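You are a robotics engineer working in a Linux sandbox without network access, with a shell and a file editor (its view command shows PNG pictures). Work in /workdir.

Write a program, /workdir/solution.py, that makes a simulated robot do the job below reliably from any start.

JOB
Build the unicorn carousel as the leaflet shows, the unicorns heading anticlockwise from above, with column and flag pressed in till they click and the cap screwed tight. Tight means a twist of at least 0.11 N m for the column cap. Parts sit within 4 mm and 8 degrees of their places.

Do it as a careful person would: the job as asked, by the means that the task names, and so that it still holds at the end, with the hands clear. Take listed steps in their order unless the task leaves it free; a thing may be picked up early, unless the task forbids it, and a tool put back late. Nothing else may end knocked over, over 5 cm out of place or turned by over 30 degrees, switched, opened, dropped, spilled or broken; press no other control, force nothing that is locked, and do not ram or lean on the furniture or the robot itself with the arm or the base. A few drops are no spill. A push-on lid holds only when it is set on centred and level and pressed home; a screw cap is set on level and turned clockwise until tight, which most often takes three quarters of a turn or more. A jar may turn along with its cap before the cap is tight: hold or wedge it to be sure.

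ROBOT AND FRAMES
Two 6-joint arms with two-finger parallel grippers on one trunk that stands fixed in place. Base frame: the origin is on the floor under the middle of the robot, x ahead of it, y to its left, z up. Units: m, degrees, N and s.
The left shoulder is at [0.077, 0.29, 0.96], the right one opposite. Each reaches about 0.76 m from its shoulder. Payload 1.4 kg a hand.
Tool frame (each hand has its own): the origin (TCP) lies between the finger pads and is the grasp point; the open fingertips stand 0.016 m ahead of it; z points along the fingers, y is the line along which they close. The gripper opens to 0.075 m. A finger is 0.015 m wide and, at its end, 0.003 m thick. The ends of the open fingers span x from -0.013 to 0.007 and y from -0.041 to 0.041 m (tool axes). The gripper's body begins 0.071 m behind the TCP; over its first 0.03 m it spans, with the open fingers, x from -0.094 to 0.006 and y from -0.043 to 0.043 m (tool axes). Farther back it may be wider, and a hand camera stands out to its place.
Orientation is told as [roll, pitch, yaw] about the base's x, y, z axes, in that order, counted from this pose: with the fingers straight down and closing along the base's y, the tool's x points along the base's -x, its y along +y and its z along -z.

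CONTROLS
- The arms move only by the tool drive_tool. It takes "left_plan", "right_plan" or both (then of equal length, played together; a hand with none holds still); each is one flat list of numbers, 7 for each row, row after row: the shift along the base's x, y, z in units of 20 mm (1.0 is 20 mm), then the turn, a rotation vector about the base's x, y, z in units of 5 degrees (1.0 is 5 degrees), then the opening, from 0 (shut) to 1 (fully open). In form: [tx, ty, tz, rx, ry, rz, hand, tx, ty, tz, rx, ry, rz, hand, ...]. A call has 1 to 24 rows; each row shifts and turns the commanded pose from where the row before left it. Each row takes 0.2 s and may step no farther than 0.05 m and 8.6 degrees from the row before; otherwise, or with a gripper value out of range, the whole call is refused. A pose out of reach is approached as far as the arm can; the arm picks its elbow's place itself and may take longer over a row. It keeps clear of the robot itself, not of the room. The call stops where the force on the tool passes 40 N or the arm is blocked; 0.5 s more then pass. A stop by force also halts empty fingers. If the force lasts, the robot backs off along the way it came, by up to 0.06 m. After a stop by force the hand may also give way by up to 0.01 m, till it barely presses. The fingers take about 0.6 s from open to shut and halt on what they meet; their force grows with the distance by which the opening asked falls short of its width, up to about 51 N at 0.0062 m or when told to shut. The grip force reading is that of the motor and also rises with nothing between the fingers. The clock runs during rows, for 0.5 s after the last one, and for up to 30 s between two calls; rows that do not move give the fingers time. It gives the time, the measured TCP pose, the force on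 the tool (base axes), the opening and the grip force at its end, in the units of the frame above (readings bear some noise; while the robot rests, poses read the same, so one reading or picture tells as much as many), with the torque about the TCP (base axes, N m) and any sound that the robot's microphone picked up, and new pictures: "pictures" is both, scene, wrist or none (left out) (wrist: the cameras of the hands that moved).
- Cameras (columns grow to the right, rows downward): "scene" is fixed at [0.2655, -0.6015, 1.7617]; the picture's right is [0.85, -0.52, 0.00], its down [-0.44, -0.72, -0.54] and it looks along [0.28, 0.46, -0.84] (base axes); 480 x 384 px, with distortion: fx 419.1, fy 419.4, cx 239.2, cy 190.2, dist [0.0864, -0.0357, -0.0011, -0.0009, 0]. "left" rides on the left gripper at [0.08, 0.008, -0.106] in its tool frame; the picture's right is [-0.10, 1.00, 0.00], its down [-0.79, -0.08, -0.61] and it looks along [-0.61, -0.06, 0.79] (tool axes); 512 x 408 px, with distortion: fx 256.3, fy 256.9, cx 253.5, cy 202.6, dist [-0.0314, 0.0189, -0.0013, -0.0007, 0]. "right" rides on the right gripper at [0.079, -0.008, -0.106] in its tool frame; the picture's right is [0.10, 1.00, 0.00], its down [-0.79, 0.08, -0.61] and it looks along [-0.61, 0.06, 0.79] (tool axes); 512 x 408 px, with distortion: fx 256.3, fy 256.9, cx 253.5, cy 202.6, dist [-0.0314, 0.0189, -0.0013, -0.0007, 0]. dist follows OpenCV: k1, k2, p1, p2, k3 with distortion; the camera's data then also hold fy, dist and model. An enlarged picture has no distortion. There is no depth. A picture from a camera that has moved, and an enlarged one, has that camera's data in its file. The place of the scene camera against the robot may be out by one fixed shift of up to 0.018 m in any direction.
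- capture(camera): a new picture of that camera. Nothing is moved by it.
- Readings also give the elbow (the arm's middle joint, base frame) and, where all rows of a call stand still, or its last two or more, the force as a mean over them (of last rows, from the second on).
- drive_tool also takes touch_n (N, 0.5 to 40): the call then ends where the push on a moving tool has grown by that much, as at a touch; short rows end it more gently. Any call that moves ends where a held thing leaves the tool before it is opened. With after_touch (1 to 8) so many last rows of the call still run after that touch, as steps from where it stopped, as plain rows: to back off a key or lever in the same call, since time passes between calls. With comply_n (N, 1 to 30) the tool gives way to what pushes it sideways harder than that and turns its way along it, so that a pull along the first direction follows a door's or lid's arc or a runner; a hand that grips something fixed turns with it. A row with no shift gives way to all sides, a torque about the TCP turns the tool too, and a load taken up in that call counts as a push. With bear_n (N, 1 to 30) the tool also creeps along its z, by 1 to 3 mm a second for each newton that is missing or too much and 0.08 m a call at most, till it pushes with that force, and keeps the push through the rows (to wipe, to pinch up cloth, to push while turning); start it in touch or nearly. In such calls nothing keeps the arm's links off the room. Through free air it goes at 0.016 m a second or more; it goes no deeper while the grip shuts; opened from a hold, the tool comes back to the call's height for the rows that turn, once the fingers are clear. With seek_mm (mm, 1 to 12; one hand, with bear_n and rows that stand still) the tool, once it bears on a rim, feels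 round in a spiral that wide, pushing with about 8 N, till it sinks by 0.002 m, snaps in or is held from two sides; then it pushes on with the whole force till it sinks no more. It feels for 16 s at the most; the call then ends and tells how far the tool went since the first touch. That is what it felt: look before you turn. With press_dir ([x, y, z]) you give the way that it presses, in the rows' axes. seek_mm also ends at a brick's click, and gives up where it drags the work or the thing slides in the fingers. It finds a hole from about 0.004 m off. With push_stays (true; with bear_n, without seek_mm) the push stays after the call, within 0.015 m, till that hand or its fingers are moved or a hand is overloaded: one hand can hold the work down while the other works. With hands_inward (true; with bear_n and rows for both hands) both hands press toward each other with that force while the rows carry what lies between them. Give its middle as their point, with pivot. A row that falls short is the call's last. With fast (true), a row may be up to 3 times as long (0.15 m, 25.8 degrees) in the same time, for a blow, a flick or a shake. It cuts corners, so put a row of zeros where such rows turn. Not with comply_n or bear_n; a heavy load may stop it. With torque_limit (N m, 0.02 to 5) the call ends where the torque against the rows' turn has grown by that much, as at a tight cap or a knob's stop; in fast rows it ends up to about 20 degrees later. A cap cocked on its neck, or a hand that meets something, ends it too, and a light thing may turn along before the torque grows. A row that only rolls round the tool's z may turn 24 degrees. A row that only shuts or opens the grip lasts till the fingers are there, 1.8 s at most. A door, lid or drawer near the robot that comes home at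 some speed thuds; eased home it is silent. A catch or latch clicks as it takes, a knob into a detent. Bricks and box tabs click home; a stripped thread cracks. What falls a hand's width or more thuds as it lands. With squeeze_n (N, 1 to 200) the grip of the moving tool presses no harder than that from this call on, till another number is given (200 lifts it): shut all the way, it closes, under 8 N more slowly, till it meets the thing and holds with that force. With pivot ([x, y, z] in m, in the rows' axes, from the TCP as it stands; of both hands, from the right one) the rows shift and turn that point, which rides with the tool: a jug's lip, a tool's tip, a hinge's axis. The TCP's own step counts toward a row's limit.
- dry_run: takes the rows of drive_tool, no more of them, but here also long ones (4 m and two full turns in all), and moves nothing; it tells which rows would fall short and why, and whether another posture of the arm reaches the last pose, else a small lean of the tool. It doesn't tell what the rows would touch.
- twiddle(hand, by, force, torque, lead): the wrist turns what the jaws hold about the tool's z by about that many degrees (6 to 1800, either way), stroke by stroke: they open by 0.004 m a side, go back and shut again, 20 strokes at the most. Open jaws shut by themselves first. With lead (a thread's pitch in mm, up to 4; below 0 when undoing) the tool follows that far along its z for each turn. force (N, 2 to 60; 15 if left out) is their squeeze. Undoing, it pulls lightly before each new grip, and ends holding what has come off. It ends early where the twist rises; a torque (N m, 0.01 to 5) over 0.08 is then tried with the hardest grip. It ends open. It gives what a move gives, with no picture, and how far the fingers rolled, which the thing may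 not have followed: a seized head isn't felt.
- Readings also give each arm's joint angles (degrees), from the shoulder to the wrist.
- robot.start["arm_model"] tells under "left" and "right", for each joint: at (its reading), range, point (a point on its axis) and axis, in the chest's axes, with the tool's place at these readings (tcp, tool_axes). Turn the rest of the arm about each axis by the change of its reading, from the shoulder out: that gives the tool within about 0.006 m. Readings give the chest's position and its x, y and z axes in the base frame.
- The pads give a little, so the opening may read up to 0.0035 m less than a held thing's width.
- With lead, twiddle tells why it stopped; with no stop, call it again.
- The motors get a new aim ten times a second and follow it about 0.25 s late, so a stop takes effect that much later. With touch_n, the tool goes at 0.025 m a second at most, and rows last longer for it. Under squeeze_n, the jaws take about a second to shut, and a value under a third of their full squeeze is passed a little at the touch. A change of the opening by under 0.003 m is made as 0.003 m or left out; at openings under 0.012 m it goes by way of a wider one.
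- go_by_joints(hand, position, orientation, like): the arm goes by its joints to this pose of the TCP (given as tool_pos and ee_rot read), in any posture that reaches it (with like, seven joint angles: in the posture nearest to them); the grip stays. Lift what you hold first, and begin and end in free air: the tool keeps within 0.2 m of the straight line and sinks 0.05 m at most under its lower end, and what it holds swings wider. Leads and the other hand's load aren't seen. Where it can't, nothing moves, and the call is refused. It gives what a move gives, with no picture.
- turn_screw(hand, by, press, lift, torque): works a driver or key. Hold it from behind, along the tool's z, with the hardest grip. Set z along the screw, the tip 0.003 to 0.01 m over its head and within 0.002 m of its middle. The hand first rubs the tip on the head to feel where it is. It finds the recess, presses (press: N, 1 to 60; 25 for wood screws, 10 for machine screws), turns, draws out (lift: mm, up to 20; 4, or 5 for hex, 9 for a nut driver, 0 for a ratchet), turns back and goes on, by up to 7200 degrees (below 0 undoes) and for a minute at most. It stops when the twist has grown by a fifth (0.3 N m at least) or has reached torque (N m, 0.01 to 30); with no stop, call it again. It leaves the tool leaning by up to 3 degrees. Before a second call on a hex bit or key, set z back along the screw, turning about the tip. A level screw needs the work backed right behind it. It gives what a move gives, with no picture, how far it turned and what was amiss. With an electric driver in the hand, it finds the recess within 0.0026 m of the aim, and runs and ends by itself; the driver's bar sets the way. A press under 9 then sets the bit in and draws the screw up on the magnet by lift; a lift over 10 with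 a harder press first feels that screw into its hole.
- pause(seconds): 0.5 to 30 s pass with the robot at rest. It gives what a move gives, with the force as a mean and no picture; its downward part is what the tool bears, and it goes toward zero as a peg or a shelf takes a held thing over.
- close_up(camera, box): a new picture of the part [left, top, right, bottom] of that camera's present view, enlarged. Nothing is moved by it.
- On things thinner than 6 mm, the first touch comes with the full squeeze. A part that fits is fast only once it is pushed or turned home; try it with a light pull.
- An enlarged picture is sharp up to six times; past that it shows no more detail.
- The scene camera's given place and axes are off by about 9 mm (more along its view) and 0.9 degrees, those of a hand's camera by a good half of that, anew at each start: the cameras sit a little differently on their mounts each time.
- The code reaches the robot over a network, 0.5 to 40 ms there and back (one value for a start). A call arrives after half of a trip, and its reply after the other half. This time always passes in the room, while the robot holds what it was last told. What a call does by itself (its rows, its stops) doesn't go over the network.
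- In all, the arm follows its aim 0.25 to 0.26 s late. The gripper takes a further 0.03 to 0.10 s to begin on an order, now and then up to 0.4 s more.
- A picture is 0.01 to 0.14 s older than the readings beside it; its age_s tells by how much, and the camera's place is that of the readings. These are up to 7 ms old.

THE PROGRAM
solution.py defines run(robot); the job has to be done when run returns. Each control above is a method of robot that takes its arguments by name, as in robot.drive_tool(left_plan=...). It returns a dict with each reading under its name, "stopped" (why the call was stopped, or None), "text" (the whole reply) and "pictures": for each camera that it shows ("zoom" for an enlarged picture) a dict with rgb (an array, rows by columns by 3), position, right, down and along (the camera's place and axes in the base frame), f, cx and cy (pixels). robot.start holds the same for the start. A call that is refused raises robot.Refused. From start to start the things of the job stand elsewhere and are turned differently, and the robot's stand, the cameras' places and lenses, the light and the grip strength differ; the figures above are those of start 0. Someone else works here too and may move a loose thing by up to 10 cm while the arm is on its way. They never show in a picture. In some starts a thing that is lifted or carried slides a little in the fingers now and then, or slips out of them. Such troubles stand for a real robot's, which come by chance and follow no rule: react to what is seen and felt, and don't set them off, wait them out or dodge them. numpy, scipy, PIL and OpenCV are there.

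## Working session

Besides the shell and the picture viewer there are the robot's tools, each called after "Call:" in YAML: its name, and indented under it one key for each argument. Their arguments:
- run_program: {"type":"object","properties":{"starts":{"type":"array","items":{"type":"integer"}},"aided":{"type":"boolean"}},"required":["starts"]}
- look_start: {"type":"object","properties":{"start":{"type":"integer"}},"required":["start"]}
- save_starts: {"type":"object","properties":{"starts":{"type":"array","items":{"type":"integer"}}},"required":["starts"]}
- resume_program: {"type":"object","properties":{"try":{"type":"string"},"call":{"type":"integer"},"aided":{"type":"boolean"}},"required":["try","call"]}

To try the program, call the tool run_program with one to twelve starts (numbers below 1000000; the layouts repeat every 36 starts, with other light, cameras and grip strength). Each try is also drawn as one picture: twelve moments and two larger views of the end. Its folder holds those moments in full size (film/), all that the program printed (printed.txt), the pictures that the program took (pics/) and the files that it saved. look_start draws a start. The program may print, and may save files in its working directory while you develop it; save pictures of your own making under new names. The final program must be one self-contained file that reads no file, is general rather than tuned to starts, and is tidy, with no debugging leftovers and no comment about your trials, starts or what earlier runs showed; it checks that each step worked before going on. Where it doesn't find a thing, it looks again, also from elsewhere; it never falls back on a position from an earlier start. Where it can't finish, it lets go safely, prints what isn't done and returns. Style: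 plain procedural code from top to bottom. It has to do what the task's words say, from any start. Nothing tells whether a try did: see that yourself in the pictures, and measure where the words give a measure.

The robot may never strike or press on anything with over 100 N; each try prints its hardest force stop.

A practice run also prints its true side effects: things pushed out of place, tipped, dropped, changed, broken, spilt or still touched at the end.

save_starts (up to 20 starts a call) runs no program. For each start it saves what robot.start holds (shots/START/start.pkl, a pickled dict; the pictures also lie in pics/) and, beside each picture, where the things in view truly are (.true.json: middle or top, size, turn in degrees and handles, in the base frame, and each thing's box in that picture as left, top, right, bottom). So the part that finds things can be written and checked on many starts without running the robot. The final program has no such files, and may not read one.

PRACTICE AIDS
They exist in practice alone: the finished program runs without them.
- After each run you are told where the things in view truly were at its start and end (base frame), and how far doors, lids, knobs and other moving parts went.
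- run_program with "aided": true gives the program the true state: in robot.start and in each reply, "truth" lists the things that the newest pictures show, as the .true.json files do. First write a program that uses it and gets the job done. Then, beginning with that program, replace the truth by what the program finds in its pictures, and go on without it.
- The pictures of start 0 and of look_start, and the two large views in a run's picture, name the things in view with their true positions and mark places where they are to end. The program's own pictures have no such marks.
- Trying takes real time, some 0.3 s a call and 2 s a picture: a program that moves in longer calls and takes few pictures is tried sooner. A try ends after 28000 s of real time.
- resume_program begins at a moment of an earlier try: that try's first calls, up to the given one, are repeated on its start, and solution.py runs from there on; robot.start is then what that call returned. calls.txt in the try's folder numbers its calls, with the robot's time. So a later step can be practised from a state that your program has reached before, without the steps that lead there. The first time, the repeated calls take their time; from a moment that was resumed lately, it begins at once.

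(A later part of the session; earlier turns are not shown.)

```bash
cd /workdir && cat src/40_shapes.py src/45_parts.py src/50_room.py
```

```text
# --------------------------------------------------------------------------------------- shapes

def lathe(profile, at=(0, 0), hides=True):
    """A turned surface. Rows are r, z and, with a 0, that no edge shows there; up the outside."""
    rows = np.array([(*row, 1)[:3] for row in profile], float)
    points, centres = rows[:, :2] * MM, np.tile(np.array(at) * MM, (len(rows), 1))
    normals = unit(np.diff(points, axis=0)[:, ::-1] * [1, -1])
    outward = unit(np.r_[normals[:1], normals[1:] + normals[:-1], normals[-1:]])
    return {"faces": list(np.c_[centres[1:], points[:-1], points[1:]]) if hides else [],
            "rims": list(np.c_[centres, points, outward][(rows[:, 2] > 0) & (rows[:, 0] > 0)])}


def prism(corners, half, pose=np.eye(4), parts=("lines", "blocks")):
    """A plate with its corners (x, z) anticlockwise; it has edges and, if convex, hides things."""
    flat = np.array(corners, float)
    front, back = [carry(pose, np.insert(flat, 1, y, axis=1) * MM) for y in (-half, half)]
    ahead = np.roll(front, -1, axis=0)
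    across = unit(back[0] - front[0])
    normals = np.r_[unit(np.cross(across, ahead - front)), [-across, across]]
    levels = np.sum(normals * np.r_[front, front[:1], back[:1]], axis=1)
    lines = np.r_[np.c_[front, ahead], np.c_[back, np.roll(back, -1, axis=0)], np.c_[front, back]]
    made = {"lines": list(lines), "blocks": [np.c_[normals, levels]]}
    return {part: made[part] for part in parts}


def rod(radius, low, high, at=(0, 0)):
    """A cylinder to keep clear of: middle, half sizes of its core, and radius."""
    return {"solids": [np.array([*at, (low + high) / 2, 0, 0, (high - low) / 2, radius]) * MM]}


def box(low, high):
    """A box to keep clear of."""
    low, high = np.array(low), np.array(high)
    return {"solids": [np.r_[(low + high) / 2, (high - low) / 2, 0] * MM]}


def plank(low, high):
    """A box that also has an outline."""
    corners = [(low[0], low[2]), (high[0], low[2]), (high[0], high[2]), (low[0], high[2])]
    middle = shift(y=(low[1] + high[1]) / 2 * MM)
    return {**prism(corners, (high[1] - low[1]) / 2, middle), **box(low, high)}


def circle(radius, height, count=12):
    angles = np.arange(count) * 2 * np.pi / count
    return np.c_[radius * np.cos(angles), radius * np.sin(angles), np.full(count, height)]


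def square(half, height):
    points = circle(1, 0, 32)
    return points * half / abs(points).max(1, keepdims=True) + [0, 0, height]


def lattice(*axes):
    return np.array(list(itertools.product(*axes)), float)


def balls(start, end, radius):
    """A row of spheres that stands for something that is moved."""
    count = int(np.ceil(norm(np.subtract(end, start)) / (1.4 * radius))) + 1
    return {"balls": list(np.c_[np.linspace(start, end, count), np.full(count, radius)] * MM)}


def hoop(span, height, radius):
    centres = circle(span, height, int(5 * span / radius) + 1)
    return {"balls": list(np.insert(centres, 3, radius, axis=1) * MM)}


def painted(colour, *points):
    """Points that show this colour from wherever they are seen."""
    return {"paint": [(colour, np.vstack(points) * MM)]}


def corners_of(solid):
    """Points that span a box or a cylinder."""
    if solid[6]:
        return solid[:3] + np.r_[circle(solid[6], -solid[5], 16), circle(solid[6], solid[5], 16)]
    return solid[:3] + solid[3:6] * lattice(*[(-1, 1)] * 3)


def joined(*pieces, **more):
    shape = {key: [row for piece in pieces for row in piece.get(key, [])]
             for key in ("faces", "rims", "lines", "blocks", "solids", "balls", "paint")}
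    shape["balls"] = np.reshape(shape["balls"], (-1, 4))
    if shape["solids"]:
        corners = np.vstack([corners_of(solid) for solid in shape["solids"]])
        middle = (corners.min(0) + corners.max(0)) / 2
        shape.update(corners=corners, middle=middle, radius=norm(corners - middle, axis=1).max(),
                     height=corners[:, 2].max())
    return {**shape, **more}


def new_thing(kind, pose):
    thing = {"kind": kind, "shape": SHAPES[kind], "pose": pose, "placed": False, "sure": False}
    WORLD["things"].append(thing)
    return thing


def middle_of(thing):
    return carry(thing["pose"], thing["shape"]["middle"])


def things_of(*kinds):
    return [thing for thing in WORLD["things"] if thing["kind"] in kinds]


def all_but(*things):
    return [thing for thing in WORLD["things"] if not any(thing is one for one in things)]
HOLES = [(56, 0), (0, 56), (-56, 0), (0, -56)]
RACK_HOLES = [(-61, y) for y in (-75, -25, 25, 75)]
UNICORN_PEGS = [(-95, y) for y in (-50, 0, 50, 100)]
BOARD = 8.5
COAT = np.r_[lattice((-16, -5, 6, 17), (-3, 3), (18, 29)), [(-23, 0, 4), (22, 0, 4), (27, 0, 42)]]
HAIR = [(-26, 0, 25), (-28, 0, 18), (9, 0, 44), (12, 0, 50)]
SLAB = plank((-140, -135, 0), (140, 135, BOARD))


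def straw_shape(length, colour):
    return joined(
        lathe([(3.3, 1), (4.4, 0), (5.9, 0), (5.9, length), (4.4, length), (3.3, length - 1),
               (3.3, 1, 0)]),
        rod(6, 0, length), balls((0, 0, 6), (0, 0, length - 6), 6.5),
        painted(colour, *[circle(4, z, 4) for z in np.linspace(2, length - 2, 4)]), rests=(0, 90))


def unicorn_shape(*paints):
    blocks = [[(-21, 13.5), (21, 13.5), (21, 32), (-21, 32)],
              [(-27, 0), (-22.3, 0), (-11, 16.5), (-22.9, 20)],
              [(20.1, 0), (25.4, 0), (20.3, 21), (10.7, 16)],
              [(10.3, 31), (22.4, 31), (22.3, 44), (20.5, 50.5), (12.6, 51.3)],
              [(18.5, 41.4), (30.1, 37.4), (32.6, 40.9), (20.7, 50.6)]]
    return joined(
        prism([(-27, 0), (-22.3, 0), (-13, 13.5), (12.2, 13.5), (20.1, 0), (25.4, 0), (20.3, 21),
               (22.4, 31), (22.3, 40.1), (30.1, 37.4), (32.6, 40.9), (20.7, 50.6), (12.6, 51.3),
               (10.3, 32), (-21, 32), (-21, 21), (-22.9, 20)], 5.85, parts=["lines"]),
        *[prism(corners, 5.85, parts=["blocks"]) for corners in blocks],
        prism([(6.4, 31.8), (9.5, 32), (16.1, 51.1), (13.5, 54.3), (7.1, 45.3)], 2.5),
        prism([(-30.8, 14.2), (-26.9, 12.6), (-21.1, 23.1), (-21.1, 31.3), (-28, 28.5)], 2.8),
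        lathe([(4, 32, 0), (3.2, 32)], hides=False),
        box((-31, -6, 0), (25, 6, 32)), box((6, -6, 32), (33, 6, 60)),
        balls((-25, 0, 23), (16, 0, 23), 8), balls((-22, 0, 6), (-22, 0, 6), 7),
        balls((21, 0, 6), (21, 0, 6), 7), balls((15, 0, 40), (25, 0, 48), 9),
        *paints, rests=(0, 90, -90))


SHAPES = {
    "base": joined(
        lathe([(0, 0), (62, 0), (62, 17.6), (58, 21.7), (3.9, 21.7), (3.9, 44.6), (2.7, 46),
               (0, 46)]),
        rod(62, 0, 22), rod(4, 22, 46), painted("purple", circle(58, 4), circle(55, 20)),
        rests=[0], level=True),
    "disc": joined(
        lathe([(4.2, 1.4), (5.6, 0), (24.7, 0), (24.7, 10), (5.6, 10), (4.2, 8.6), (4.2, 1.4, 0)]),
        rod(25, 0, 10), hoop(20, 5, 5.5), painted("white", circle(22, 10), circle(13, 10, 6)),
        surround=circle(40, 0), rests=[0]),
    "deck": joined(
        lathe([(4.3, 0, 0), (75, 0), (75, 15), (25.5, 15), (25.5, 31), (23.45, 31), (22.25, 29.8),
               (22.25, 15, 0), (4.3, 15), (4.3, 0, 0)]),
        *[lathe([(4, 15, 0), (3.1, 15)], hole, hides=False) for hole in HOLES],
        rod(75, 0, 15), rod(25.5, 15, 31), hoop(67.5, 7.5, 8), hoop(40, 7.5, 8),
        painted("teal", circle(72, 3), circle(72, 13)), rests=[0]),
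    "column": joined(
        lathe([(0, 0), (21, 0, 0), (22.1, 3.9), (22.1, 108.8), (17.7, 121, 0), (13.5, 128, 0),
               (16.7, 129.6), (12.9, 130, 0), (12.9, 159), (0, 159)]),
        rod(22.2, 0, 115), rod(18, 115, 131), rod(13.5, 131, 159),
        balls((0, 0, 22), (0, 0, 105), 23), hoop(17, 5, 5), balls((0, 0, 130), (0, 0, 146), 15),
        painted("pink", *[circle(19, z, 8) for z in (7, 40, 73, 106)]),
        rests=(0, 90), yaws=(0, 180)),
    "pole": joined(
        lathe([(0, 0), (2, 0), (3, 1, 0), (3, 123), (2, 124), (0, 124)]), rod(3, 0, 124),
        balls((0, 0, 3), (0, 0, 121), 3.5), painted("gold", lattice([0], [0], range(22, 124, 9))),
        rests=[90]),
    "short straw": straw_shape(19.4, "orange"),
    "long straw": straw_shape(40, "blue"),
    "purple unicorn": unicorn_shape(painted("purple", COAT)),
    "white unicorn": unicorn_shape(painted("pink", HAIR), painted("white", COAT)),
    "canopy": joined(
        lathe([(80, 0), (80, 17.7), (23.5, 44), (16.3, 45.8), (16.3, 56), (13.8, 56), (13.8, 44, 0)]),
        rod(80, 0, 22), rod(68, 22, 28), rod(55, 28, 34), rod(42, 34, 40), rod(29, 40, 45),
        rod(16.3, 45, 56), hoop(72, 9, 9), hoop(45, 24, 9),
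        painted("pink", circle(76, 15, 15), circle(50, 30, 9)), rests=(0, 180)),
    "cap": joined(
        lathe([(13.5, 0), (16.1, 0), (16.1, 12.1, 0), (15.3, 12.9), (5.95, 12.9), (5.95, 22.8),
               (3.9, 22.8), (2.57, 21.5), (2.57, 10, 0)]),
        rod(16.1, 0, 13), rod(6, 13, 23), hoop(10, 6.5, 6.5), balls((0, 0, 17), (0, 0, 17), 7),
        painted("red", circle(14, 2, 8), circle(14, 11, 8), circle(4, 21, 4)),
        rests=(0, 90, 150), yaws=(0, 180)),
    "crown": joined(
        lathe([(17, 1.2), (18.2, 0, 0), (19.55, 0), (19.55, 15, 0), (17, 15), (17, 1.2, 0)]),
        *[prism([(-6.7, 15), (6.7, 15), (0, 24.7)], 1, turn(Z, 45 * DEG * k) @ shift(y=18.3 * MM))
          for k in range(8)],
        rod(19.6, 0, 25), hoop(13, 7, 7), hoop(13, 18, 7),
        painted("gold", circle(18, 3), circle(18, 13)),
        rests=(0, 90, 180), yaws=(0, 11, 22, 34, 180)),
    "flag": joined(
        lathe([(0, 0), (1.4, 0), (2.5, 1, 0), (2.5, 16, 0), (3.9, 16), (6, 18), (6, 28.2),
               (3.9, 30.1), (2.5, 30.1, 0), (2.5, 58), (0, 58)]),
        prism([(2, 38.1), (33.9, 47.2), (2, 56.1)], 0.7),
        rod(2.5, 0, 58), rod(6, 16, 30), box((2, -1, 38), (18, 1, 56)), box((18, -1, 43), (34, 1, 52)),
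        balls((0, 0, 3), (0, 0, 55), 3), balls((0, 0, 23), (0, 0, 23), 7),
        balls((8, 0, 47), (29, 0, 47), 4),
        painted("blue", circle(4, 19, 4), circle(4, 27, 4),
                [(6, 0, 42), (6, 0, 52), (12, 0, 47), (19, 0, 47), (26, 0, 47)]),
        painted("wood", lattice([0], [0], (3, 8, 13, 34, 45, 55))), rests=(95, -95)),
    "board": joined(
        SLAB, painted("wood", square(128, BOARD)), surround=square(152, 0),
        rests=[0], yaws=(0, 90), level=True),
    "pole board": joined(
        SLAB, plank((-74, -90, BOARD), (-48, 90, 26.7)),
        *[rod(3, BOARD, 17, (-111, y)) for _, y in RACK_HOLES], level=True),
    "unicorn board": joined(
        SLAB, plank((-68, -113, BOARD), (-42, -87, 20)),
        *[rod(3, BOARD, 30, peg) for peg in UNICORN_PEGS],
        painted("purple", [(x + along, y, 34) for x, y in UNICORN_PEGS for along in (-15, 0, 15)]),
        level=True),
    "leaflet": joined(
        plank((-210, -1, 0), (210, 1, 305)),
        painted("white", lattice(range(-200, 201, 50), [0], (8, 100, 190, 298))),
        surround=lattice(range(-200, 201, 50), [-15], [-10]), rests=[-30], level=True),
    "stand": joined(box((-200, -490, 0), (160, 490, 893)), rod(45, 893, 975, (60, 300)),
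                    rod(45, 893, 975, (60, -300))),
    "walls": joined(box((-800, -900, -700), (700, -710, 900)), box((-800, 850, -700), (700, 950, 900)),
                    box((240, -900, 420), (700, 900, 900))),
    "unknown": joined(box((160, -900, 700), (1200, 900, 880)), box((680, -330, 700), (1200, 330, 1020))),
}

# How each part is held: its width, the stretch of its axis that the pads may take, the squeeze
# in N and, unless it is round, the directions from which the hand may come.
HOLDS = {"disc": (49.4, 0, 10, 20), "deck": (51, 16, 31, 40), "column": (44.2, 45, 105, 20),
         "pole": (6, 35, 122, 15), "short straw": (11.8, 0, 19.4, 10), "long straw": (11.8, 0, 40, 10),
         "purple unicorn": (11.7, 14, 32, 10, (0, 180)), "white unicorn": (11.7, 14, 32, 10, (0, 180)),
         "canopy": (32.6, 46, 56, 35), "cap": (32.2, 0, 12, 15), "crown": (39.1, 0, 15, 12),
         "flag": (12, 18, 28, 30)}
WEIGHTS = {"deck": 2.0}

# How each part goes on its carrier: the heights in the carrier's frame at which it is seated, at
# which it meets the carrier and above which it is clear of it; the height of the place on the
# part that meets it; and how exactly that has to be aimed.
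POLE_DEPTH = 12
FITS = {"disc": (21.7, 46, 46, 0, 0.6), "deck": (31.1, 46, 46, 0, 0.6),
        "column": (15, 31, 31, 0, 0.7), "pole": (15 - POLE_DEPTH, 15, 15, 0, 0.35),
        "short straw": (POLE_DEPTH, 124, 124, 0, 0.6), "long straw": (POLE_DEPTH, 124, 124, 0, 0.6),
        "purple unicorn": (POLE_DEPTH + 5.9, 110.5, 124, 13.5, 0.4),
        "white unicorn": (POLE_DEPTH + 26.5, 110.5, 124, 13.5, 0.4),
        "canopy": (86, 115, 159, 44, 0.5), "cap": (148, 159, 159, 0, 0.4),
        "crown": (131.6, 171, 171, 0, 0.5), "flag": (10, 22.8, 22.8, 0, 0.6)}
# ------------------------------------------------------------------------------------ clearance

FAR = 0.04
FINGER = joined(*[balls((front, half, z), (back, half, z), radius) for z, front, back, half, radius
                  in [(13.5, 4.5, -4.5, 1.5, 2.5), (8, 4, -10, 2, 3), (1, 3, -17, 2.5, 4),
                      (-8, 2, -26, 3.5, 5), (-19, 1, -37, 5.5, 6.5), (-31, -1, -49, 8, 9),
                      (-45, -3, -64, 10, 11), (-60, -4, -84, 12, 13)]],
                balls((3, 9, -26), (3, 22, -63), 5.5))["balls"]
PALM = joined(balls((-4, -28, -76), (-4, 28, -76), 11),
              *[balls((-2, y, -76), (-86, y, -76), 9) for y in (-36, 36)],
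              *[balls((-14, y, -86), (-76, y, -84), 17) for y in (-28, 0, 28)],
              balls((-44, 0, -110), (-44, 0, -180), 31), balls((-5, 0, -113), (60, 0, -115), 10),
              balls((87, 0, -115), (87, 0, -115), 24))["balls"]
IN_VIEW = 2 * len(FINGER) + 33
LINK_BALLS = [(3, joined(balls((0, 0, 0), (0, 0, 0), 42), balls((-70, 0, 74), (-50, 0, 74), 38))),
              (2, joined(balls((-60, 0, 60), (-60, 0, 220), 38))),
              (1, joined(balls((0, 0, 110), (0, 0, 264), 48)))]
ARM_SOLIDS = [(6, joined(box((-96, -62, -98), (8, 62, -30)), box((-50, -48, -30), (8, 48, 17)),
                         rod(31, -200, -95, (-44, 0)), box((-20, -8, -122), (70, 8, -106)),
                         rod(24, -135, -95, (87, 0)))),
              (3, joined(box((-100, -35, -38), (38, 35, 108)))),
              (2, joined(box((-95, -36, -40), (30, 36, 80)), rod(36, 60, 245, (-60, 0)))),
              (1, joined(rod(45, -40, 300)))]


def hand_balls(opening):
    """Spheres (x, y, z, radius) that fill the hand; the camera's come last."""
    sides = np.repeat([1, -1, 0], [len(FINGER), len(FINGER), len(PALM)])[:, None] * [0, 0.5, 0, 0]
    return np.r_[FINGER, FINGER * [1, -1, 1, 1], PALM] + np.multiply.outer(opening, sides)


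def arm_balls(arm, joints, opening):
    frames = link_frames(arm["root"], joints)
    groups = [(6, hand_balls(opening))] + [(link, shape["balls"]) for link, shape in LINK_BALLS]
    return np.concatenate([moved_balls(frames[..., link, :, :], rows) for link, rows in groups], -2)


def moved_balls(pose, rows):
    centres = carry(pose, rows[..., :3])
    return np.concatenate([centres, np.broadcast_to(rows[..., 3:], centres.shape[:-1] + (1,))], -1)


def arm_things(arm, joints=None):
    """The arm as obstacles for the other one."""
    frames = link_frames(arm["root"], posture(arm) if joints is None else joints)
    return [{"shape": shape, "pose": frames[link], "berth": 0.02} for link, shape in ARM_SOLIDS]


def gaps(spheres, obstacles, floor=TABLE):
    """The least distance, up to FAR, from each set of spheres to the table and the obstacles."""
    flat = spheres.reshape(-1, 4)
    order = np.argsort(flat[:, 2] - flat[:, 3])
    centres, radii = flat[order, :3], flat[order, 3]
    lows = centres[:, 2] - radii
    least = np.minimum(lows - floor, FAR)
    for thing in obstacles:
        pose, shape, berth = thing["pose"], thing["shape"], thing.get("berth", 0)
        middle, span = middle_of(thing), shape["radius"] + berth + FAR
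        count = np.searchsorted(lows, middle[2] + span)
        apart = centres[:count] - middle
        near = np.flatnonzero(np.einsum("ij,ij->i", apart, apart) < (span + radii[:count]) ** 2)
        if not len(near):
            continue
        local = (centres[near] - pose[:3, 3]) @ pose[:3, :3]
        for solid in shape["solids"]:
            x, y, z = (abs(local - solid[:3]) - solid[3:6]).T
            side = (np.hypot(np.maximum(x, 0), np.maximum(y, 0))
                    + np.minimum(np.maximum(x, y), 0) - solid[6])
            distance = (np.hypot(np.maximum(side, 0), np.maximum(z, 0))
                        + np.minimum(np.maximum(side, z), 0))
            least[near] = np.minimum(least[near], distance - radii[near] - berth)
    result = np.empty(len(flat))
    result[order] = least
    return result.reshape(spheres.shape[:-1]).min(-1)


def own_gap(arm, joints):
    """The distance from the hand's body to the same arm's upper arm."""
    frames = link_frames(arm["root"], joints)
    x, y, z = np.moveaxis(carry(inv(frames[:, 1]) @ frames[:, 6], PALM[:, :3]), -1, 0)
    return (np.sqrt(x * x + y * y + (z - np.clip(z, 0, 0.264)) ** 2) - PALM[:, 3]).min(-1) - 0.05


def room(arm, joints, obstacles=None):
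    """The clearance of the arm, and of what it holds, at these postures."""
    if obstacles is None:
        obstacles = all_but(arm["held"]) + arm_things(other(arm))
    spheres = arm_balls(arm, joints, arm["width"])
    if arm["held"]:
        load = moved_balls(tool_pose(arm["root"], joints) @ arm["grip"],
                           arm["held"]["shape"]["balls"])
        spheres = np.concatenate([spheres, load], -2)
    return np.minimum(gaps(spheres, obstacles), own_gap(arm, joints))


def free_way(arm, start, end, margins):
    """Whether the straight way between two postures is clear; near its ends less room will do."""
    distance = 0.45 * abs(end - start).max()
    part = np.linspace(0, 1, int(distance / 0.012) + 2)
    needed = np.minimum.reduce([margins[0] + 0.12 * distance * part, np.full(len(part), 0.022),
                                margins[1] + 0.12 * distance * (1 - part)])
    return bool((room(arm, start + part[:, None] * (end - start)) > needed).all())


def find_way(arm, goal):
    """A clear path to a posture, by way of up to two others, or None."""
    start = posture(arm)
    first, last = np.minimum(room(arm, np.array([start, goal])) - 2 * MM, 0.022)
    if free_way(arm, start, goal, (first, last)):
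        return [goal]
    for spread in (12, 25, 45):
        part = RANDOM.uniform(0, 1, (150, 1))
        stops = start + part * (goal - start) + RANDOM.normal(0, spread * DEG, (150, 6))
        for end, rows in ((start, stops[:30]), (goal, stops[30:60])):
            rise = shift(*RANDOM.uniform((-0.08, -0.04, 0), (0.03, 0.04, 0.16), (30, 3)).T)
            rows[:] = solve_joints(arm["root"], rise @ tool_pose(arm["root"], end))
        stops = stops[leeway(stops) > 0]
        stops = stops[room(arm, stops) > 0.028]
        outward, onward = norm(stops - start, axis=1), norm(stops - goal, axis=1)
        starts, ends = [], []
        for i in np.argsort(outward + onward)[:45]:
            leaves = free_way(arm, start, stops[i], (first, 1))
            arrives = free_way(arm, stops[i], goal, (1, last))
            if leaves and arrives:
                return [stops[i], goal]
            starts += [i] * leaves
            ends += [i] * arrives
        pairs = sorted(itertools.product(starts, ends), key=lambda pair: outward[pair[0]]
                       + norm(stops[pair[0]] - stops[pair[1]]) + onward[pair[1]])
        for i, j in pairs[:30]:
            if free_way(arm, stops[i], stops[j], (1, 1)):
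                return [stops[i], stops[j], goal]
    return None


def travel(arm, goal):
    path = find_way(arm, goal)
    if path is None:
        raise Trouble(f"no clear way for the {arm['side']} arm")
    follow(arm, path)
```

```bash
cd /workdir && cat src/60_vision.py src/65_views.py
```

```text
# ------------------------------------------------------------------------------ fitting outlines

def snap(arm, centre=None, radius=1.0):
    """An undistorted picture from the hand's camera, enlarged round a point if one is given."""
    camera, lens, size = tool_now(arm) @ arm["mount"], arm["lens"], arm["size"]
    local = 0.4 * UP if centre is None else carry(inv(camera), centre)
    span = 2 * max(radius, 0.07) * lens["f"] * norm(local) / local[2] ** 2
    half = size / 2 * np.clip(span / size[1], 1 / 6, 1)
    middle = np.clip(local[:2] / local[2] * lens["f"] + [lens["cx"], lens["cy"]], half, size - half)
    corners = np.r_[middle - half, middle + half].tolist()
    told = WORLD["robot"].close_up(camera=arm["side"], box=corners)["pictures"]["zoom"]
    own = moved_balls(tool_now(arm), hand_balls(arm["width"])[:IN_VIEW])
    picture = {"rgb": told["rgb"], "f": told["f"], "centre": np.array([told["cx"], told["cy"]]),
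               "pose": camera, "arm": arm, "scale": told["f"] / norm(local),
               "smooth": cv2.GaussianBlur(told["rgb"].astype(np.float32), (0, 0), 0.8),
               "hands": np.r_[own, arm_balls(other(arm), posture(other(arm)), other(arm)["width"])]}
    snapped(picture, told)  #D
    return picture


def pixels(picture, points):
    local = carry(inv(picture["pose"]), points)
    return local[..., :2] / np.maximum(local[..., 2:], MM) * picture["f"] + picture["centre"]


def rays(picture, spots):
    flat = (np.asarray(spots, float) - picture["centre"]) / picture["f"]
    return unit(np.insert(flat, 2, 1, axis=-1)) @ picture["pose"][:3, :3].T


def on_level(picture, spots, height):
    """Where the rays through these pixels meet a level plane."""
    eye, along = picture["pose"][:3, 3], rays(picture, spots)
    return eye + along * (height - eye[2]) / np.minimum(along[..., 2:], -0.01)


def hidden_by_shape(shape, points, eye):
    """Which points, in the shape's frame, it hides from the eye."""
    way, hidden = eye - points, np.zeros(len(points), bool)
    with np.errstate(all="ignore"):
        for cx, cy, r0, z0, r1, z1 in shape["faces"]:
            x, y = points[:, 0] - cx, points[:, 1] - cy
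            if abs(z1 - z0) < 1e-6:
                t = (z0 - points[:, 2]) / way[:, 2]
                r = np.hypot(x + t * way[:, 0], y + t * way[:, 1])
                hidden |= (t > 0) & (t < 1) & ((r - r0) * (r - r1) < 0)
                continue
            slope = (r1 - r0) / (z1 - z0)
            r, growth = r0 + slope * (points[:, 2] - z0), slope * way[:, 2]
            a = way[:, 0] ** 2 + way[:, 1] ** 2 - growth ** 2
            b = x * way[:, 0] + y * way[:, 1] - r * growth
            root = np.sqrt(b * b - a * (x * x + y * y - r * r))
            for t in ((-b - root) / a, (-b + root) / a):
                z = points[:, 2] + t * way[:, 2]
                hidden |= (t > 0) & (t < 1) & ((z - z0) * (z - z1) < 0)
        for planes in shape["blocks"]:
            rate = way @ planes[:, :3].T + 1e-12
            t = (planes[:, 3] - 0.2 * MM - points @ planes[:, :3].T) / rate
            hidden |= np.where(rate < 0, t, 0).max(1) < np.where(rate > 0, t, 1).min(1)
    return hidden


def hidden_by_balls(spheres, points, eye):
    way, centres = points - eye, spheres[:, :3] - eye
    length, dots = np.sum(way ** 2, axis=-1)[..., None], way @ centres.T
    t = np.clip(dots / length, 0, 1)
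    return (np.sum(centres ** 2, axis=1) - 2 * t * dots + t * t * length
            < spheres[:, 3] ** 2).any(-1)


def hidden_by_solids(things, points, eyes):
    """A rough test for many eyes at once; gives a row for each eye."""
    hidden = np.zeros((len(eyes), len(points)), bool)
    for thing in things:
        back = inv(thing["pose"])
        origins = carry(back, eyes)[:, None]
        way = carry(back, points) - origins + 1e-9
        for solid in thing["shape"]["solids"]:
            start, half = origins - solid[:3], solid[3:6] + solid[6] * np.array([1, 1, 0])
            low, high = (-half - start) / way, (half - start) / way
            enter = np.minimum(low, high).max(-1).clip(0)
            leave = np.maximum(low, high).min(-1).clip(None, 0.98)
            hit = enter < leave
            if solid[6]:
                t = -np.sum(start[..., :2] * way[..., :2], -1) / np.sum(way[..., :2] ** 2, -1)
                nearest = start + np.clip(t, enter, leave)[..., None] * way
                hit &= norm(nearest[..., :2], axis=-1) < solid[6]
            hidden |= hit
    return hidden


def hidden_by_things(things, points, eye):
    hidden = np.zeros(len(points), bool)
    for thing in things:
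        bound = np.r_[middle_of(thing), thing["shape"]["radius"]][None]
        near = hidden_by_balls(bound, points, eye) & ~hidden
        if near.any():
            back = inv(thing["pose"])
            hidden[near] = hidden_by_shape(thing["shape"], carry(back, points[near]),
                                           carry(back, eye))
    return hidden


def outline(shape, eye, gap):
    """Points and tangents of the edges that the shape shows to the eye, in its own frame."""
    rows = []
    for cx, cy, r, z, out, up in shape["rims"]:
        count = int(np.clip(2 * np.pi * r / gap, 12, 120))
        c, s = [f(np.arange(count) * 2 * np.pi / count) for f in (np.cos, np.sin)]
        rows.append(np.c_[cx + r * c, cy + r * s, z + 0 * c, -s, c, 0 * c,
                          out * c, out * s, up + 0 * c])
    lines = [np.r_[ends, 0, 0, 0] for ends in shape["lines"]]
    for cx, cy, r0, z0, r1, z1 in shape["faces"]:
        if z1 - z0 > 2 * MM:
            slope = (r1 - r0) / (z1 - z0)
            cosine = (r0 + slope * (eye[2] - z0)) / (np.hypot(eye[0] - cx, eye[1] - cy) + 1e-9)
            for sign in (1, -1) if abs(cosine) < 0.95 else ():
                angle = bearing(eye - [cx, cy, 0]) + sign * np.arccos(cosine)
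                c, s = np.cos(angle), np.sin(angle)
                lines.append(np.array([cx + r0 * c, cy + r0 * s, z0,
                                       cx + r1 * c, cy + r1 * s, z1, c, s, -slope]))
    for row in lines:
        way = row[3:6] - row[:3]
        count = int(np.clip(norm(way) / gap, 1, 60))
        points = row[:3] + way * (np.arange(count)[:, None] + 0.5) / count
        rows.append(np.c_[points, np.tile(np.r_[unit(way), row[6:]], (count, 1))])
    rows = np.concatenate(rows)
    rows = rows[~hidden_by_shape(shape, rows[:, :3] + 0.25 * MM * rows[:, 6:], eye)]
    return rows[:, :3], rows[:, 3:6]


def drawn(picture, thing):
    """The visible points of a thing's outline: in its frame, in the picture, and their normals."""
    pose, eye = thing["pose"], picture["pose"][:3, 3]
    gap = 5 * norm(middle_of(thing) - eye) / picture["f"]
    local, tangents = outline(thing["shape"], carry(inv(pose), eye), gap)
    points = carry(pose, local)
    spots = pixels(picture, points)
    along = unit(pixels(picture, carry(pose, local + 1e-4 * tangents)) - spots)
    keep = (spots > 4).all(1) & (spots < np.array(picture["rgb"].shape[1::-1]) - 5).all(1)
    keep &= ~hidden_by_balls(picture["hands"], points, eye)
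    others = [one for one in all_but(thing, thing.get("original")) if one.get("sure")]
    keep[keep] = ~hidden_by_things(others, points[keep] + 0.3 * MM * unit(eye - points[keep]), eye)
    return local[keep], spots[keep], along[keep] @ [[0, 1], [-1, 0]]


def sample(image, spots):
    return cv2.remap(image, *spots.astype(np.float32).transpose(2, 0, 1), cv2.INTER_LINEAR,
                     borderMode=cv2.BORDER_REPLICATE)


def best_slide(picture, thing, reach):
    """The shift in pixels, up to reach, that lays a thing's outline best on the edges."""
    if "edges" not in picture:
        gx, gy = [cv2.Sobel(picture["smooth"], -1, *way, scale=0.125) for way in ((1, 0), (0, 1))]
        xx, xy, yy = (gx * gx).sum(2), (gx * gy).sum(2), (gy * gy).sum(2)
        picture["edges"] = [
            cv2.GaussianBlur(((xx * c * c + 2 * xy * c * s + yy * s * s) / (xx + yy + 25)) ** 3,
                             (0, 0), 1.3)
            for c, s in [(float(np.cos(a)), float(np.sin(a))) for a in np.arange(12) * np.pi / 12]]
    maps = [np.pad(edges, reach) for edges in picture["edges"]]
    _, spots, normals = drawn(picture, thing)
    size = 2 * reach + 1
    score = np.zeros((size, size), np.float32)
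    for (x, y), way in zip(np.round(spots).astype(int),
                           np.round(bearing(normals) * 12 / np.pi).astype(int) % 12):
        score += maps[way][y:y + size, x:x + size]
    away = np.linspace(-1, 1, size) ** 2
    score = (score + 1e-6) * (1 - 0.12 * (away + away[:, None]))
    return np.array(np.unravel_index(score.argmax(), score.shape))[::-1] - reach


def find_edges(picture, thing, reach, slide=0):
    """For each point of the outline, the three strongest edges across it."""
    local, spots, normals = drawn(picture, thing)
    if len(local) < 5:
        return None
    steps = np.arange(-reach - 1, reach + 1.01, 0.5)
    across = (spots + slide)[:, None] + steps[:, None] * normals[:, None]
    along = normals[:, None, ::-1] * [1, -1]
    profile = sum(sample(picture["smooth"], across + k * along) for k in (-1, 0, 1)) / 3
    slope = cv2.GaussianBlur(norm(profile[:, 2:] - profile[:, :-2], axis=2), (5, 1), 1)
    before, here, after = slope[:, :-2], slope[:, 1:-1], slope[:, 2:]
    peaks = np.where((here > before) & (here >= after), here, 0)
    top = np.arange(len(local))[:, None], np.argsort(-peaks, axis=1)[:, :3]
    offsets = steps[2:-2] + 0.25 * (before - after) / np.minimum(before - 2 * here + after, -1e-6)
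    power = peaks[top]
    found = power > np.maximum(2.5, 0.2 * power[:, :1])
    levels = np.where(found, offsets[top], 1e3) + np.sum(normals * (spots + slide), 1)[:, None]
    return {"picture": picture, "thing": thing, "local": local, "normals": normals,
            "levels": levels, "power": power * found, "slide": slide}


def misfit(cue, slide=0):
    """How far each point of the outline lies from its nearest edge, and how strong that is."""
    spots = pixels(cue["picture"], carry(cue["thing"]["pose"], cue["local"])) + slide
    errors = np.sum(cue["normals"] * spots, 1)[:, None] - cue["levels"]
    nearest = np.arange(len(errors)), abs(errors).argmin(1)
    return errors[nearest], cue["power"][nearest]


def near(subject, shifts, turns, pose=None, reference=None):
    """A belief that a thing or camera has a pose, maybe relative to another, within mm and deg."""
    spread = np.r_[np.broadcast_to(shifts, 3) * MM, np.broadcast_to(turns, 3) * DEG]
    return subject, reference, subject["pose"].copy() if pose is None else pose, spread


def improve(cues, beliefs, scale):
    """One Gauss-Newton step on the poses that the beliefs are about; gives the information."""
    free = list({id(belief[0]): belief[0] for belief in beliefs}.values())
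    slots = {id(one): slice(6 * i, 6 * i + 6) for i, one in enumerate(free)}
    rows, errors = [], []

    def add(error, blocks):
        row = np.zeros((len(error), 6 * len(free)))
        for one, block in blocks:
            if id(one) in slots:
                row[:, slots[id(one)]] = block
        rows.append(row)
        errors.append(error)

    for cue in cues:
        picture, thing, normals = cue["picture"], cue["thing"], cue["normals"]
        error, power = misfit(cue, cue["slide"])
        weight = (np.sqrt(np.minimum(power / 12, 1) * min(1, 80 / len(error)))
                  / (1 + (error / scale) ** 2))
        error = error - np.sum(normals * cue["slide"], 1)
        cue["slide"] = 0
        points = carry(thing["pose"], cue["local"])
        local = carry(inv(picture["pose"]), points)
        pull = np.c_[normals, -np.sum(normals * local[:, :2], 1) / local[:, 2]]
        pull = pull * (weight * picture["f"] / local[:, 2])[:, None] @ picture["pose"][:3, :3].T
        add(weight * error, [(one, sign * np.c_[pull, np.cross(points - one["pose"][:3, 3], pull)])
                             for one, sign in ((thing, 1), (picture, -1))])
    for subject, reference, pose, spread in beliefs:
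        expected = pose if reference is None else reference["pose"] @ pose
        own = np.kron(np.eye(2), expected[:3, :3].T) / spread[:, None]
        blocks = [(subject, own)]
        if reference is not None:
            lever = np.eye(6)
            lever[:3, 3:] = np.cross(np.eye(3), expected[:3, 3] - reference["pose"][:3, 3]).T
            blocks.append((reference, -own @ lever))
        add(own @ difference(subject["pose"], expected), blocks)
    matrix = np.concatenate(rows)
    information = matrix.T @ matrix
    step = -np.linalg.solve(information, matrix.T @ np.concatenate(errors))
    for one in free:
        one["pose"] = nudged(one["pose"], step[slots[id(one)]])
    return information


def fit(pictures, searches, beliefs):
    """Lay outlines on the pictures' edges. searches: each thing and how far off it may be.

    Each thing's "match" then tells, for each picture, the share of its outline that fits.
    """
    cues = []
    for picture, (thing, doubt) in itertools.product(pictures, searches):
        scale = picture["f"] / norm(middle_of(thing) - picture["pose"][:3, 3])
        slide = best_slide(picture, thing, int(np.clip(doubt * scale, 2, 110))) if doubt else 0
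        cues.append(find_edges(picture, thing, 8, slide))
    for reach, scales in ((0, (5, 5, 4)), (8, (4, 3, 2)), (5, (2, 1.5, 1)), (3, (0.8, 0.8))):
        if reach:
            cues = [find_edges(picture, thing, reach)
                    for picture, (thing, _) in itertools.product(pictures, searches)]
        for scale in scales:
            information = improve([cue for cue in cues if cue], beliefs, scale)
    for i, (thing, _) in enumerate(searches):
        own = cues[i::len(searches)]
        thing["match"] = np.array([np.mean(abs(misfit(cue)[0]) < 1.2) if cue else 0 for cue in own])
        thing["points"] = np.array([len(cue["local"]) if cue else 0 for cue in own])
    fitted(pictures, searches, cues)  #D
    return information
# ---------------------------------------------------------------------------------------- views

def viewpoints(arm, aims, radius, distances, elevations, obstacles=None, count=5000):
    """Random clear postures from which the hand's camera sees a ball round one of the aims."""
    lens = arm["lens"]
    spots = RANDOM.uniform(0, arm["size"], (1000, 2))
    sights = unit(np.insert((spots - [lens["cx"], lens["cy"]]) / lens["f"], 2, 1, axis=1))
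    ranges = RANDOM.uniform(*distances, 1000)
    hand = moved_balls(inv(arm["mount"]), hand_balls(arm["width"])[:IN_VIEW])
    spare = np.arccos(sights @ unit(hand[:, :3]).T) - hand[:, 3] / norm(hand[:, :3], axis=1)
    rim = np.minimum(spots, arm["size"] - spots).min(1) / lens["f"] * sights[:, 2] ** 2
    spare = np.minimum(spare.min(1), rim) * ranges * (sights[:, 2] > 0.8)
    chosen = RANDOM.choice(np.flatnonzero(spare > min(radius, np.quantile(spare, 0.98))), count)
    centres = RANDOM.choice(np.reshape(aims, (-1, 3)), count)
    heading = bearing(centres - arm["root"][:3, 3]) + RANDOM.uniform(-110, 110, count) * DEG
    cameras = (hand_pose(heading, RANDOM.uniform(-35, 100, count) * DEG)
               @ turn(Z, RANDOM.uniform(-60, 60, count) * DEG) @ arm["mount"])
    along = np.einsum("nij,nj->ni", cameras[:, :3, :3], sights[chosen])
    cameras[:, :3, 3] = centres - along * ranges[chosen, None]
    joints = solve_joints(arm["root"], cameras @ inv(arm["mount"]))
    elevation = np.arcsin(-along[:, 2]) / DEG
    good = (leeway(joints) > 3 * DEG) & (elevation > elevations[0]) & (elevation < elevations[1])
    joints = joints[good][:250]
    return joints[room(arm, joints, obstacles) > 0.025]


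def sightlines(arm, postures, points, things):
    """For each posture and point: whether the camera sees it, and the way from it to the camera."""
    cameras, lens = tool_pose(arm["root"], postures) @ arm["mount"], arm["lens"]
    local, eyes = carry(inv(cameras), points), cameras[:, :3, 3]
    spots = local[..., :2] / np.maximum(local[..., 2:], MM) * lens["f"] + [lens["cx"], lens["cy"]]
    seen = ((spots > 8) & (spots < arm["size"] - 8)).all(-1)
    own = moved_balls(inv(arm["mount"]), hand_balls(arm["width"])[:IN_VIEW])
    beside = arm_balls(other(arm), posture(other(arm)), other(arm)["width"])
    for row, eye, ahead in zip(seen, eyes, local):
        row[row] = ~(hidden_by_balls(own, ahead[row], np.zeros(3))
                     | hidden_by_balls(beside, points[row], eye))
    solid = [thing for thing in things if thing["kind"] != "unknown"]
    return seen & ~hidden_by_solids(solid, points, eyes), eyes[:, None] - points


def tour(arm, postures, points, things, count, near_enough):
    """Visit postures that between them show the points well and from different sides."""
    seen, ways = sightlines(arm, postures, points, things)
    wanted = seen / np.maximum(norm(ways, axis=-1), near_enough) ** 3 * (0.3 + unit(ways)[..., 2])
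    for _ in range(count):
        gain = wanted.sum(1) / (wanted.sum(1).max(initial=0) + 1e-9)
        i = go_to_one(arm, postures, 0.05 * effort(arm, postures) - gain)
        yield
        apart = norm(unit(ways) - unit(ways[i]), axis=-1)
        wanted = wanted * np.where(seen[i], 0.55 * np.minimum(apart, 0.9), 1)


def go_to_one(arm, postures, costs):
    """Travel to the cheapest of some postures that there is a way to."""
    for i in np.argsort(costs)[:4]:
        path = find_way(arm, postures[i])
        if path:
            follow(arm, path)
            return i
    raise Trouble(f"no posture for the {arm['side']} arm to go to")


def effort(arm, postures):
    return norm((postures - posture(arm)) * [1, 1, 1, 0.5, 0.5, 0.3], axis=-1)


def park(arm):
    """Draw the arm back to its own side."""
    rest = np.array([15 * arm["sign"], -15, 90, 75, 0, 0]) * DEG
    if effort(arm, rest) > 5 * DEG:
        travel(arm, rest)


# ---------------------------------------------------------------------------------- calibration

CALIBRATION_SPREAD = np.r_[[6 * MM] * 3, [DEG] * 3, [3 * MM] * 3, [0.5 * DEG] * 3,
                           0, [1.5 * DEG] * 5, [0.3] * 12]


def set_calibration(arm, values):
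    values = values * CALIBRATION_SPREAD
    arm.update(root=arm["stand"] @ twist(values[:6]), mount=arm["given mount"] @ twist(values[6:12]),
               offset=values[12:18], sag=SAG * (1 + values[18:24]), play=PLAY * (1 + values[24:]))


def solve_calibration(base, views):
    """Fit both arms' errors and the base's place to the views; gives each view's misfit."""
    count = len(CALIBRATION_SPREAD)

    def misfits(values):
        base["pose"] = shift(*values[-2:] * 0.01, TABLE)
        errors = []
        for arm, own, part in zip(WORLD["arms"], views, values[:-2].reshape(2, count)):
            set_calibration(arm, part)
            if own:
                read, torques, slack, seen, weights, _ = map(np.array, zip(*own))
                joints = read + arm["offset"] + arm["sag"] * torques - arm["play"] * slack
                error = difference(tool_pose(arm["root"], joints) @ arm["mount"] @ seen, base["pose"])
                errors.append(np.einsum("nij,nj->ni", weights, error))
        return np.concatenate(errors)

    first = np.r_[np.zeros(2 * count), base["pose"][:2, 3] / 0.01]
    result = least_squares(lambda values: np.r_[misfits(values).ravel(), values[:-2]], first,
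                           method="lm", xtol=1e-4, ftol=1e-4)
    WORLD["calibration"] = result.x  #D
    return norm(misfits(result.x), axis=1)


def view_base(arm, base, doubt):
    """One sighting of the base for the calibration, or None."""
    picture = snap(arm, middle_of(base), 0.07 + doubt)
    trial = {**base, "original": base}
    for attempt in range(20):
        jitter = RANDOM.normal(0, min(attempt, 1), 6) * np.repeat([0.4 * doubt, 2.5 * DEG], 3)
        trial["pose"] = nudged(base["pose"], jitter * [1, 1, 1, 1, 1, 0])
        information = fit([picture], [(trial, doubt + 0.01)], [near(trial, 40, 10, base["pose"])])
        if trial["match"][0] > 0.7 and trial["points"][0] > 120:
            spread = inv(information) / 4 + np.diag(np.r_[[0.25 * MM] * 3, [0.06 * DEG] * 2, 1] ** 2)
            return (arm["read"], weight_torques(arm["read"]), arm["slack"],
                    inv(picture["pose"]) @ trial["pose"], np.linalg.cholesky(inv(spread)).T,
                    table_grey(picture, trial))
    return None


def table_grey(picture, base):
    """The colour of the bare table round the base."""
    points, eye = carry(base["pose"], circle(80, 0, 60) * MM), picture["pose"][:3, 3]
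    points = points[~hidden_by_things([base], points, eye)]
    return np.median(sample(picture["smooth"], pixels(picture, points)[None])[0], axis=0)


def calibrate(base):
    """Look at the base from many postures and learn how the arms and cameras truly stand."""
    views = [[], []]
    for arm, own in zip(WORLD["arms"], views):
        park(other(arm))
        been, missed = [posture(arm)], 0
        while len(own) < 9:
            postures = viewpoints(arm, middle_of(base), 0.07 if own else 0.085, (0.22, 0.45),
                                  (35 if own else 55, 85))
            apart = norm((postures[:, None] - np.array(been)) * [2, 1, 1, 1, 1, 0.6], axis=2).min(1)
            go_to_one(arm, postures, -apart if own else effort(arm, postures))
            been.append(posture(arm))
            view = view_base(arm, base, 0.04 if len(own) < 2 else 0.015)
            missed += view is None
            if missed > 2 + len(own):
                return False
            if view:
                own.append(view)
                misfits = solve_calibration(base, views)
        arm["grey"] = np.median([view[-1] for view in own], axis=0)
        say("cal", arm["side"], missed, misfits.round(1), arm["grey"])  #D
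    return misfits.max() < 10
```

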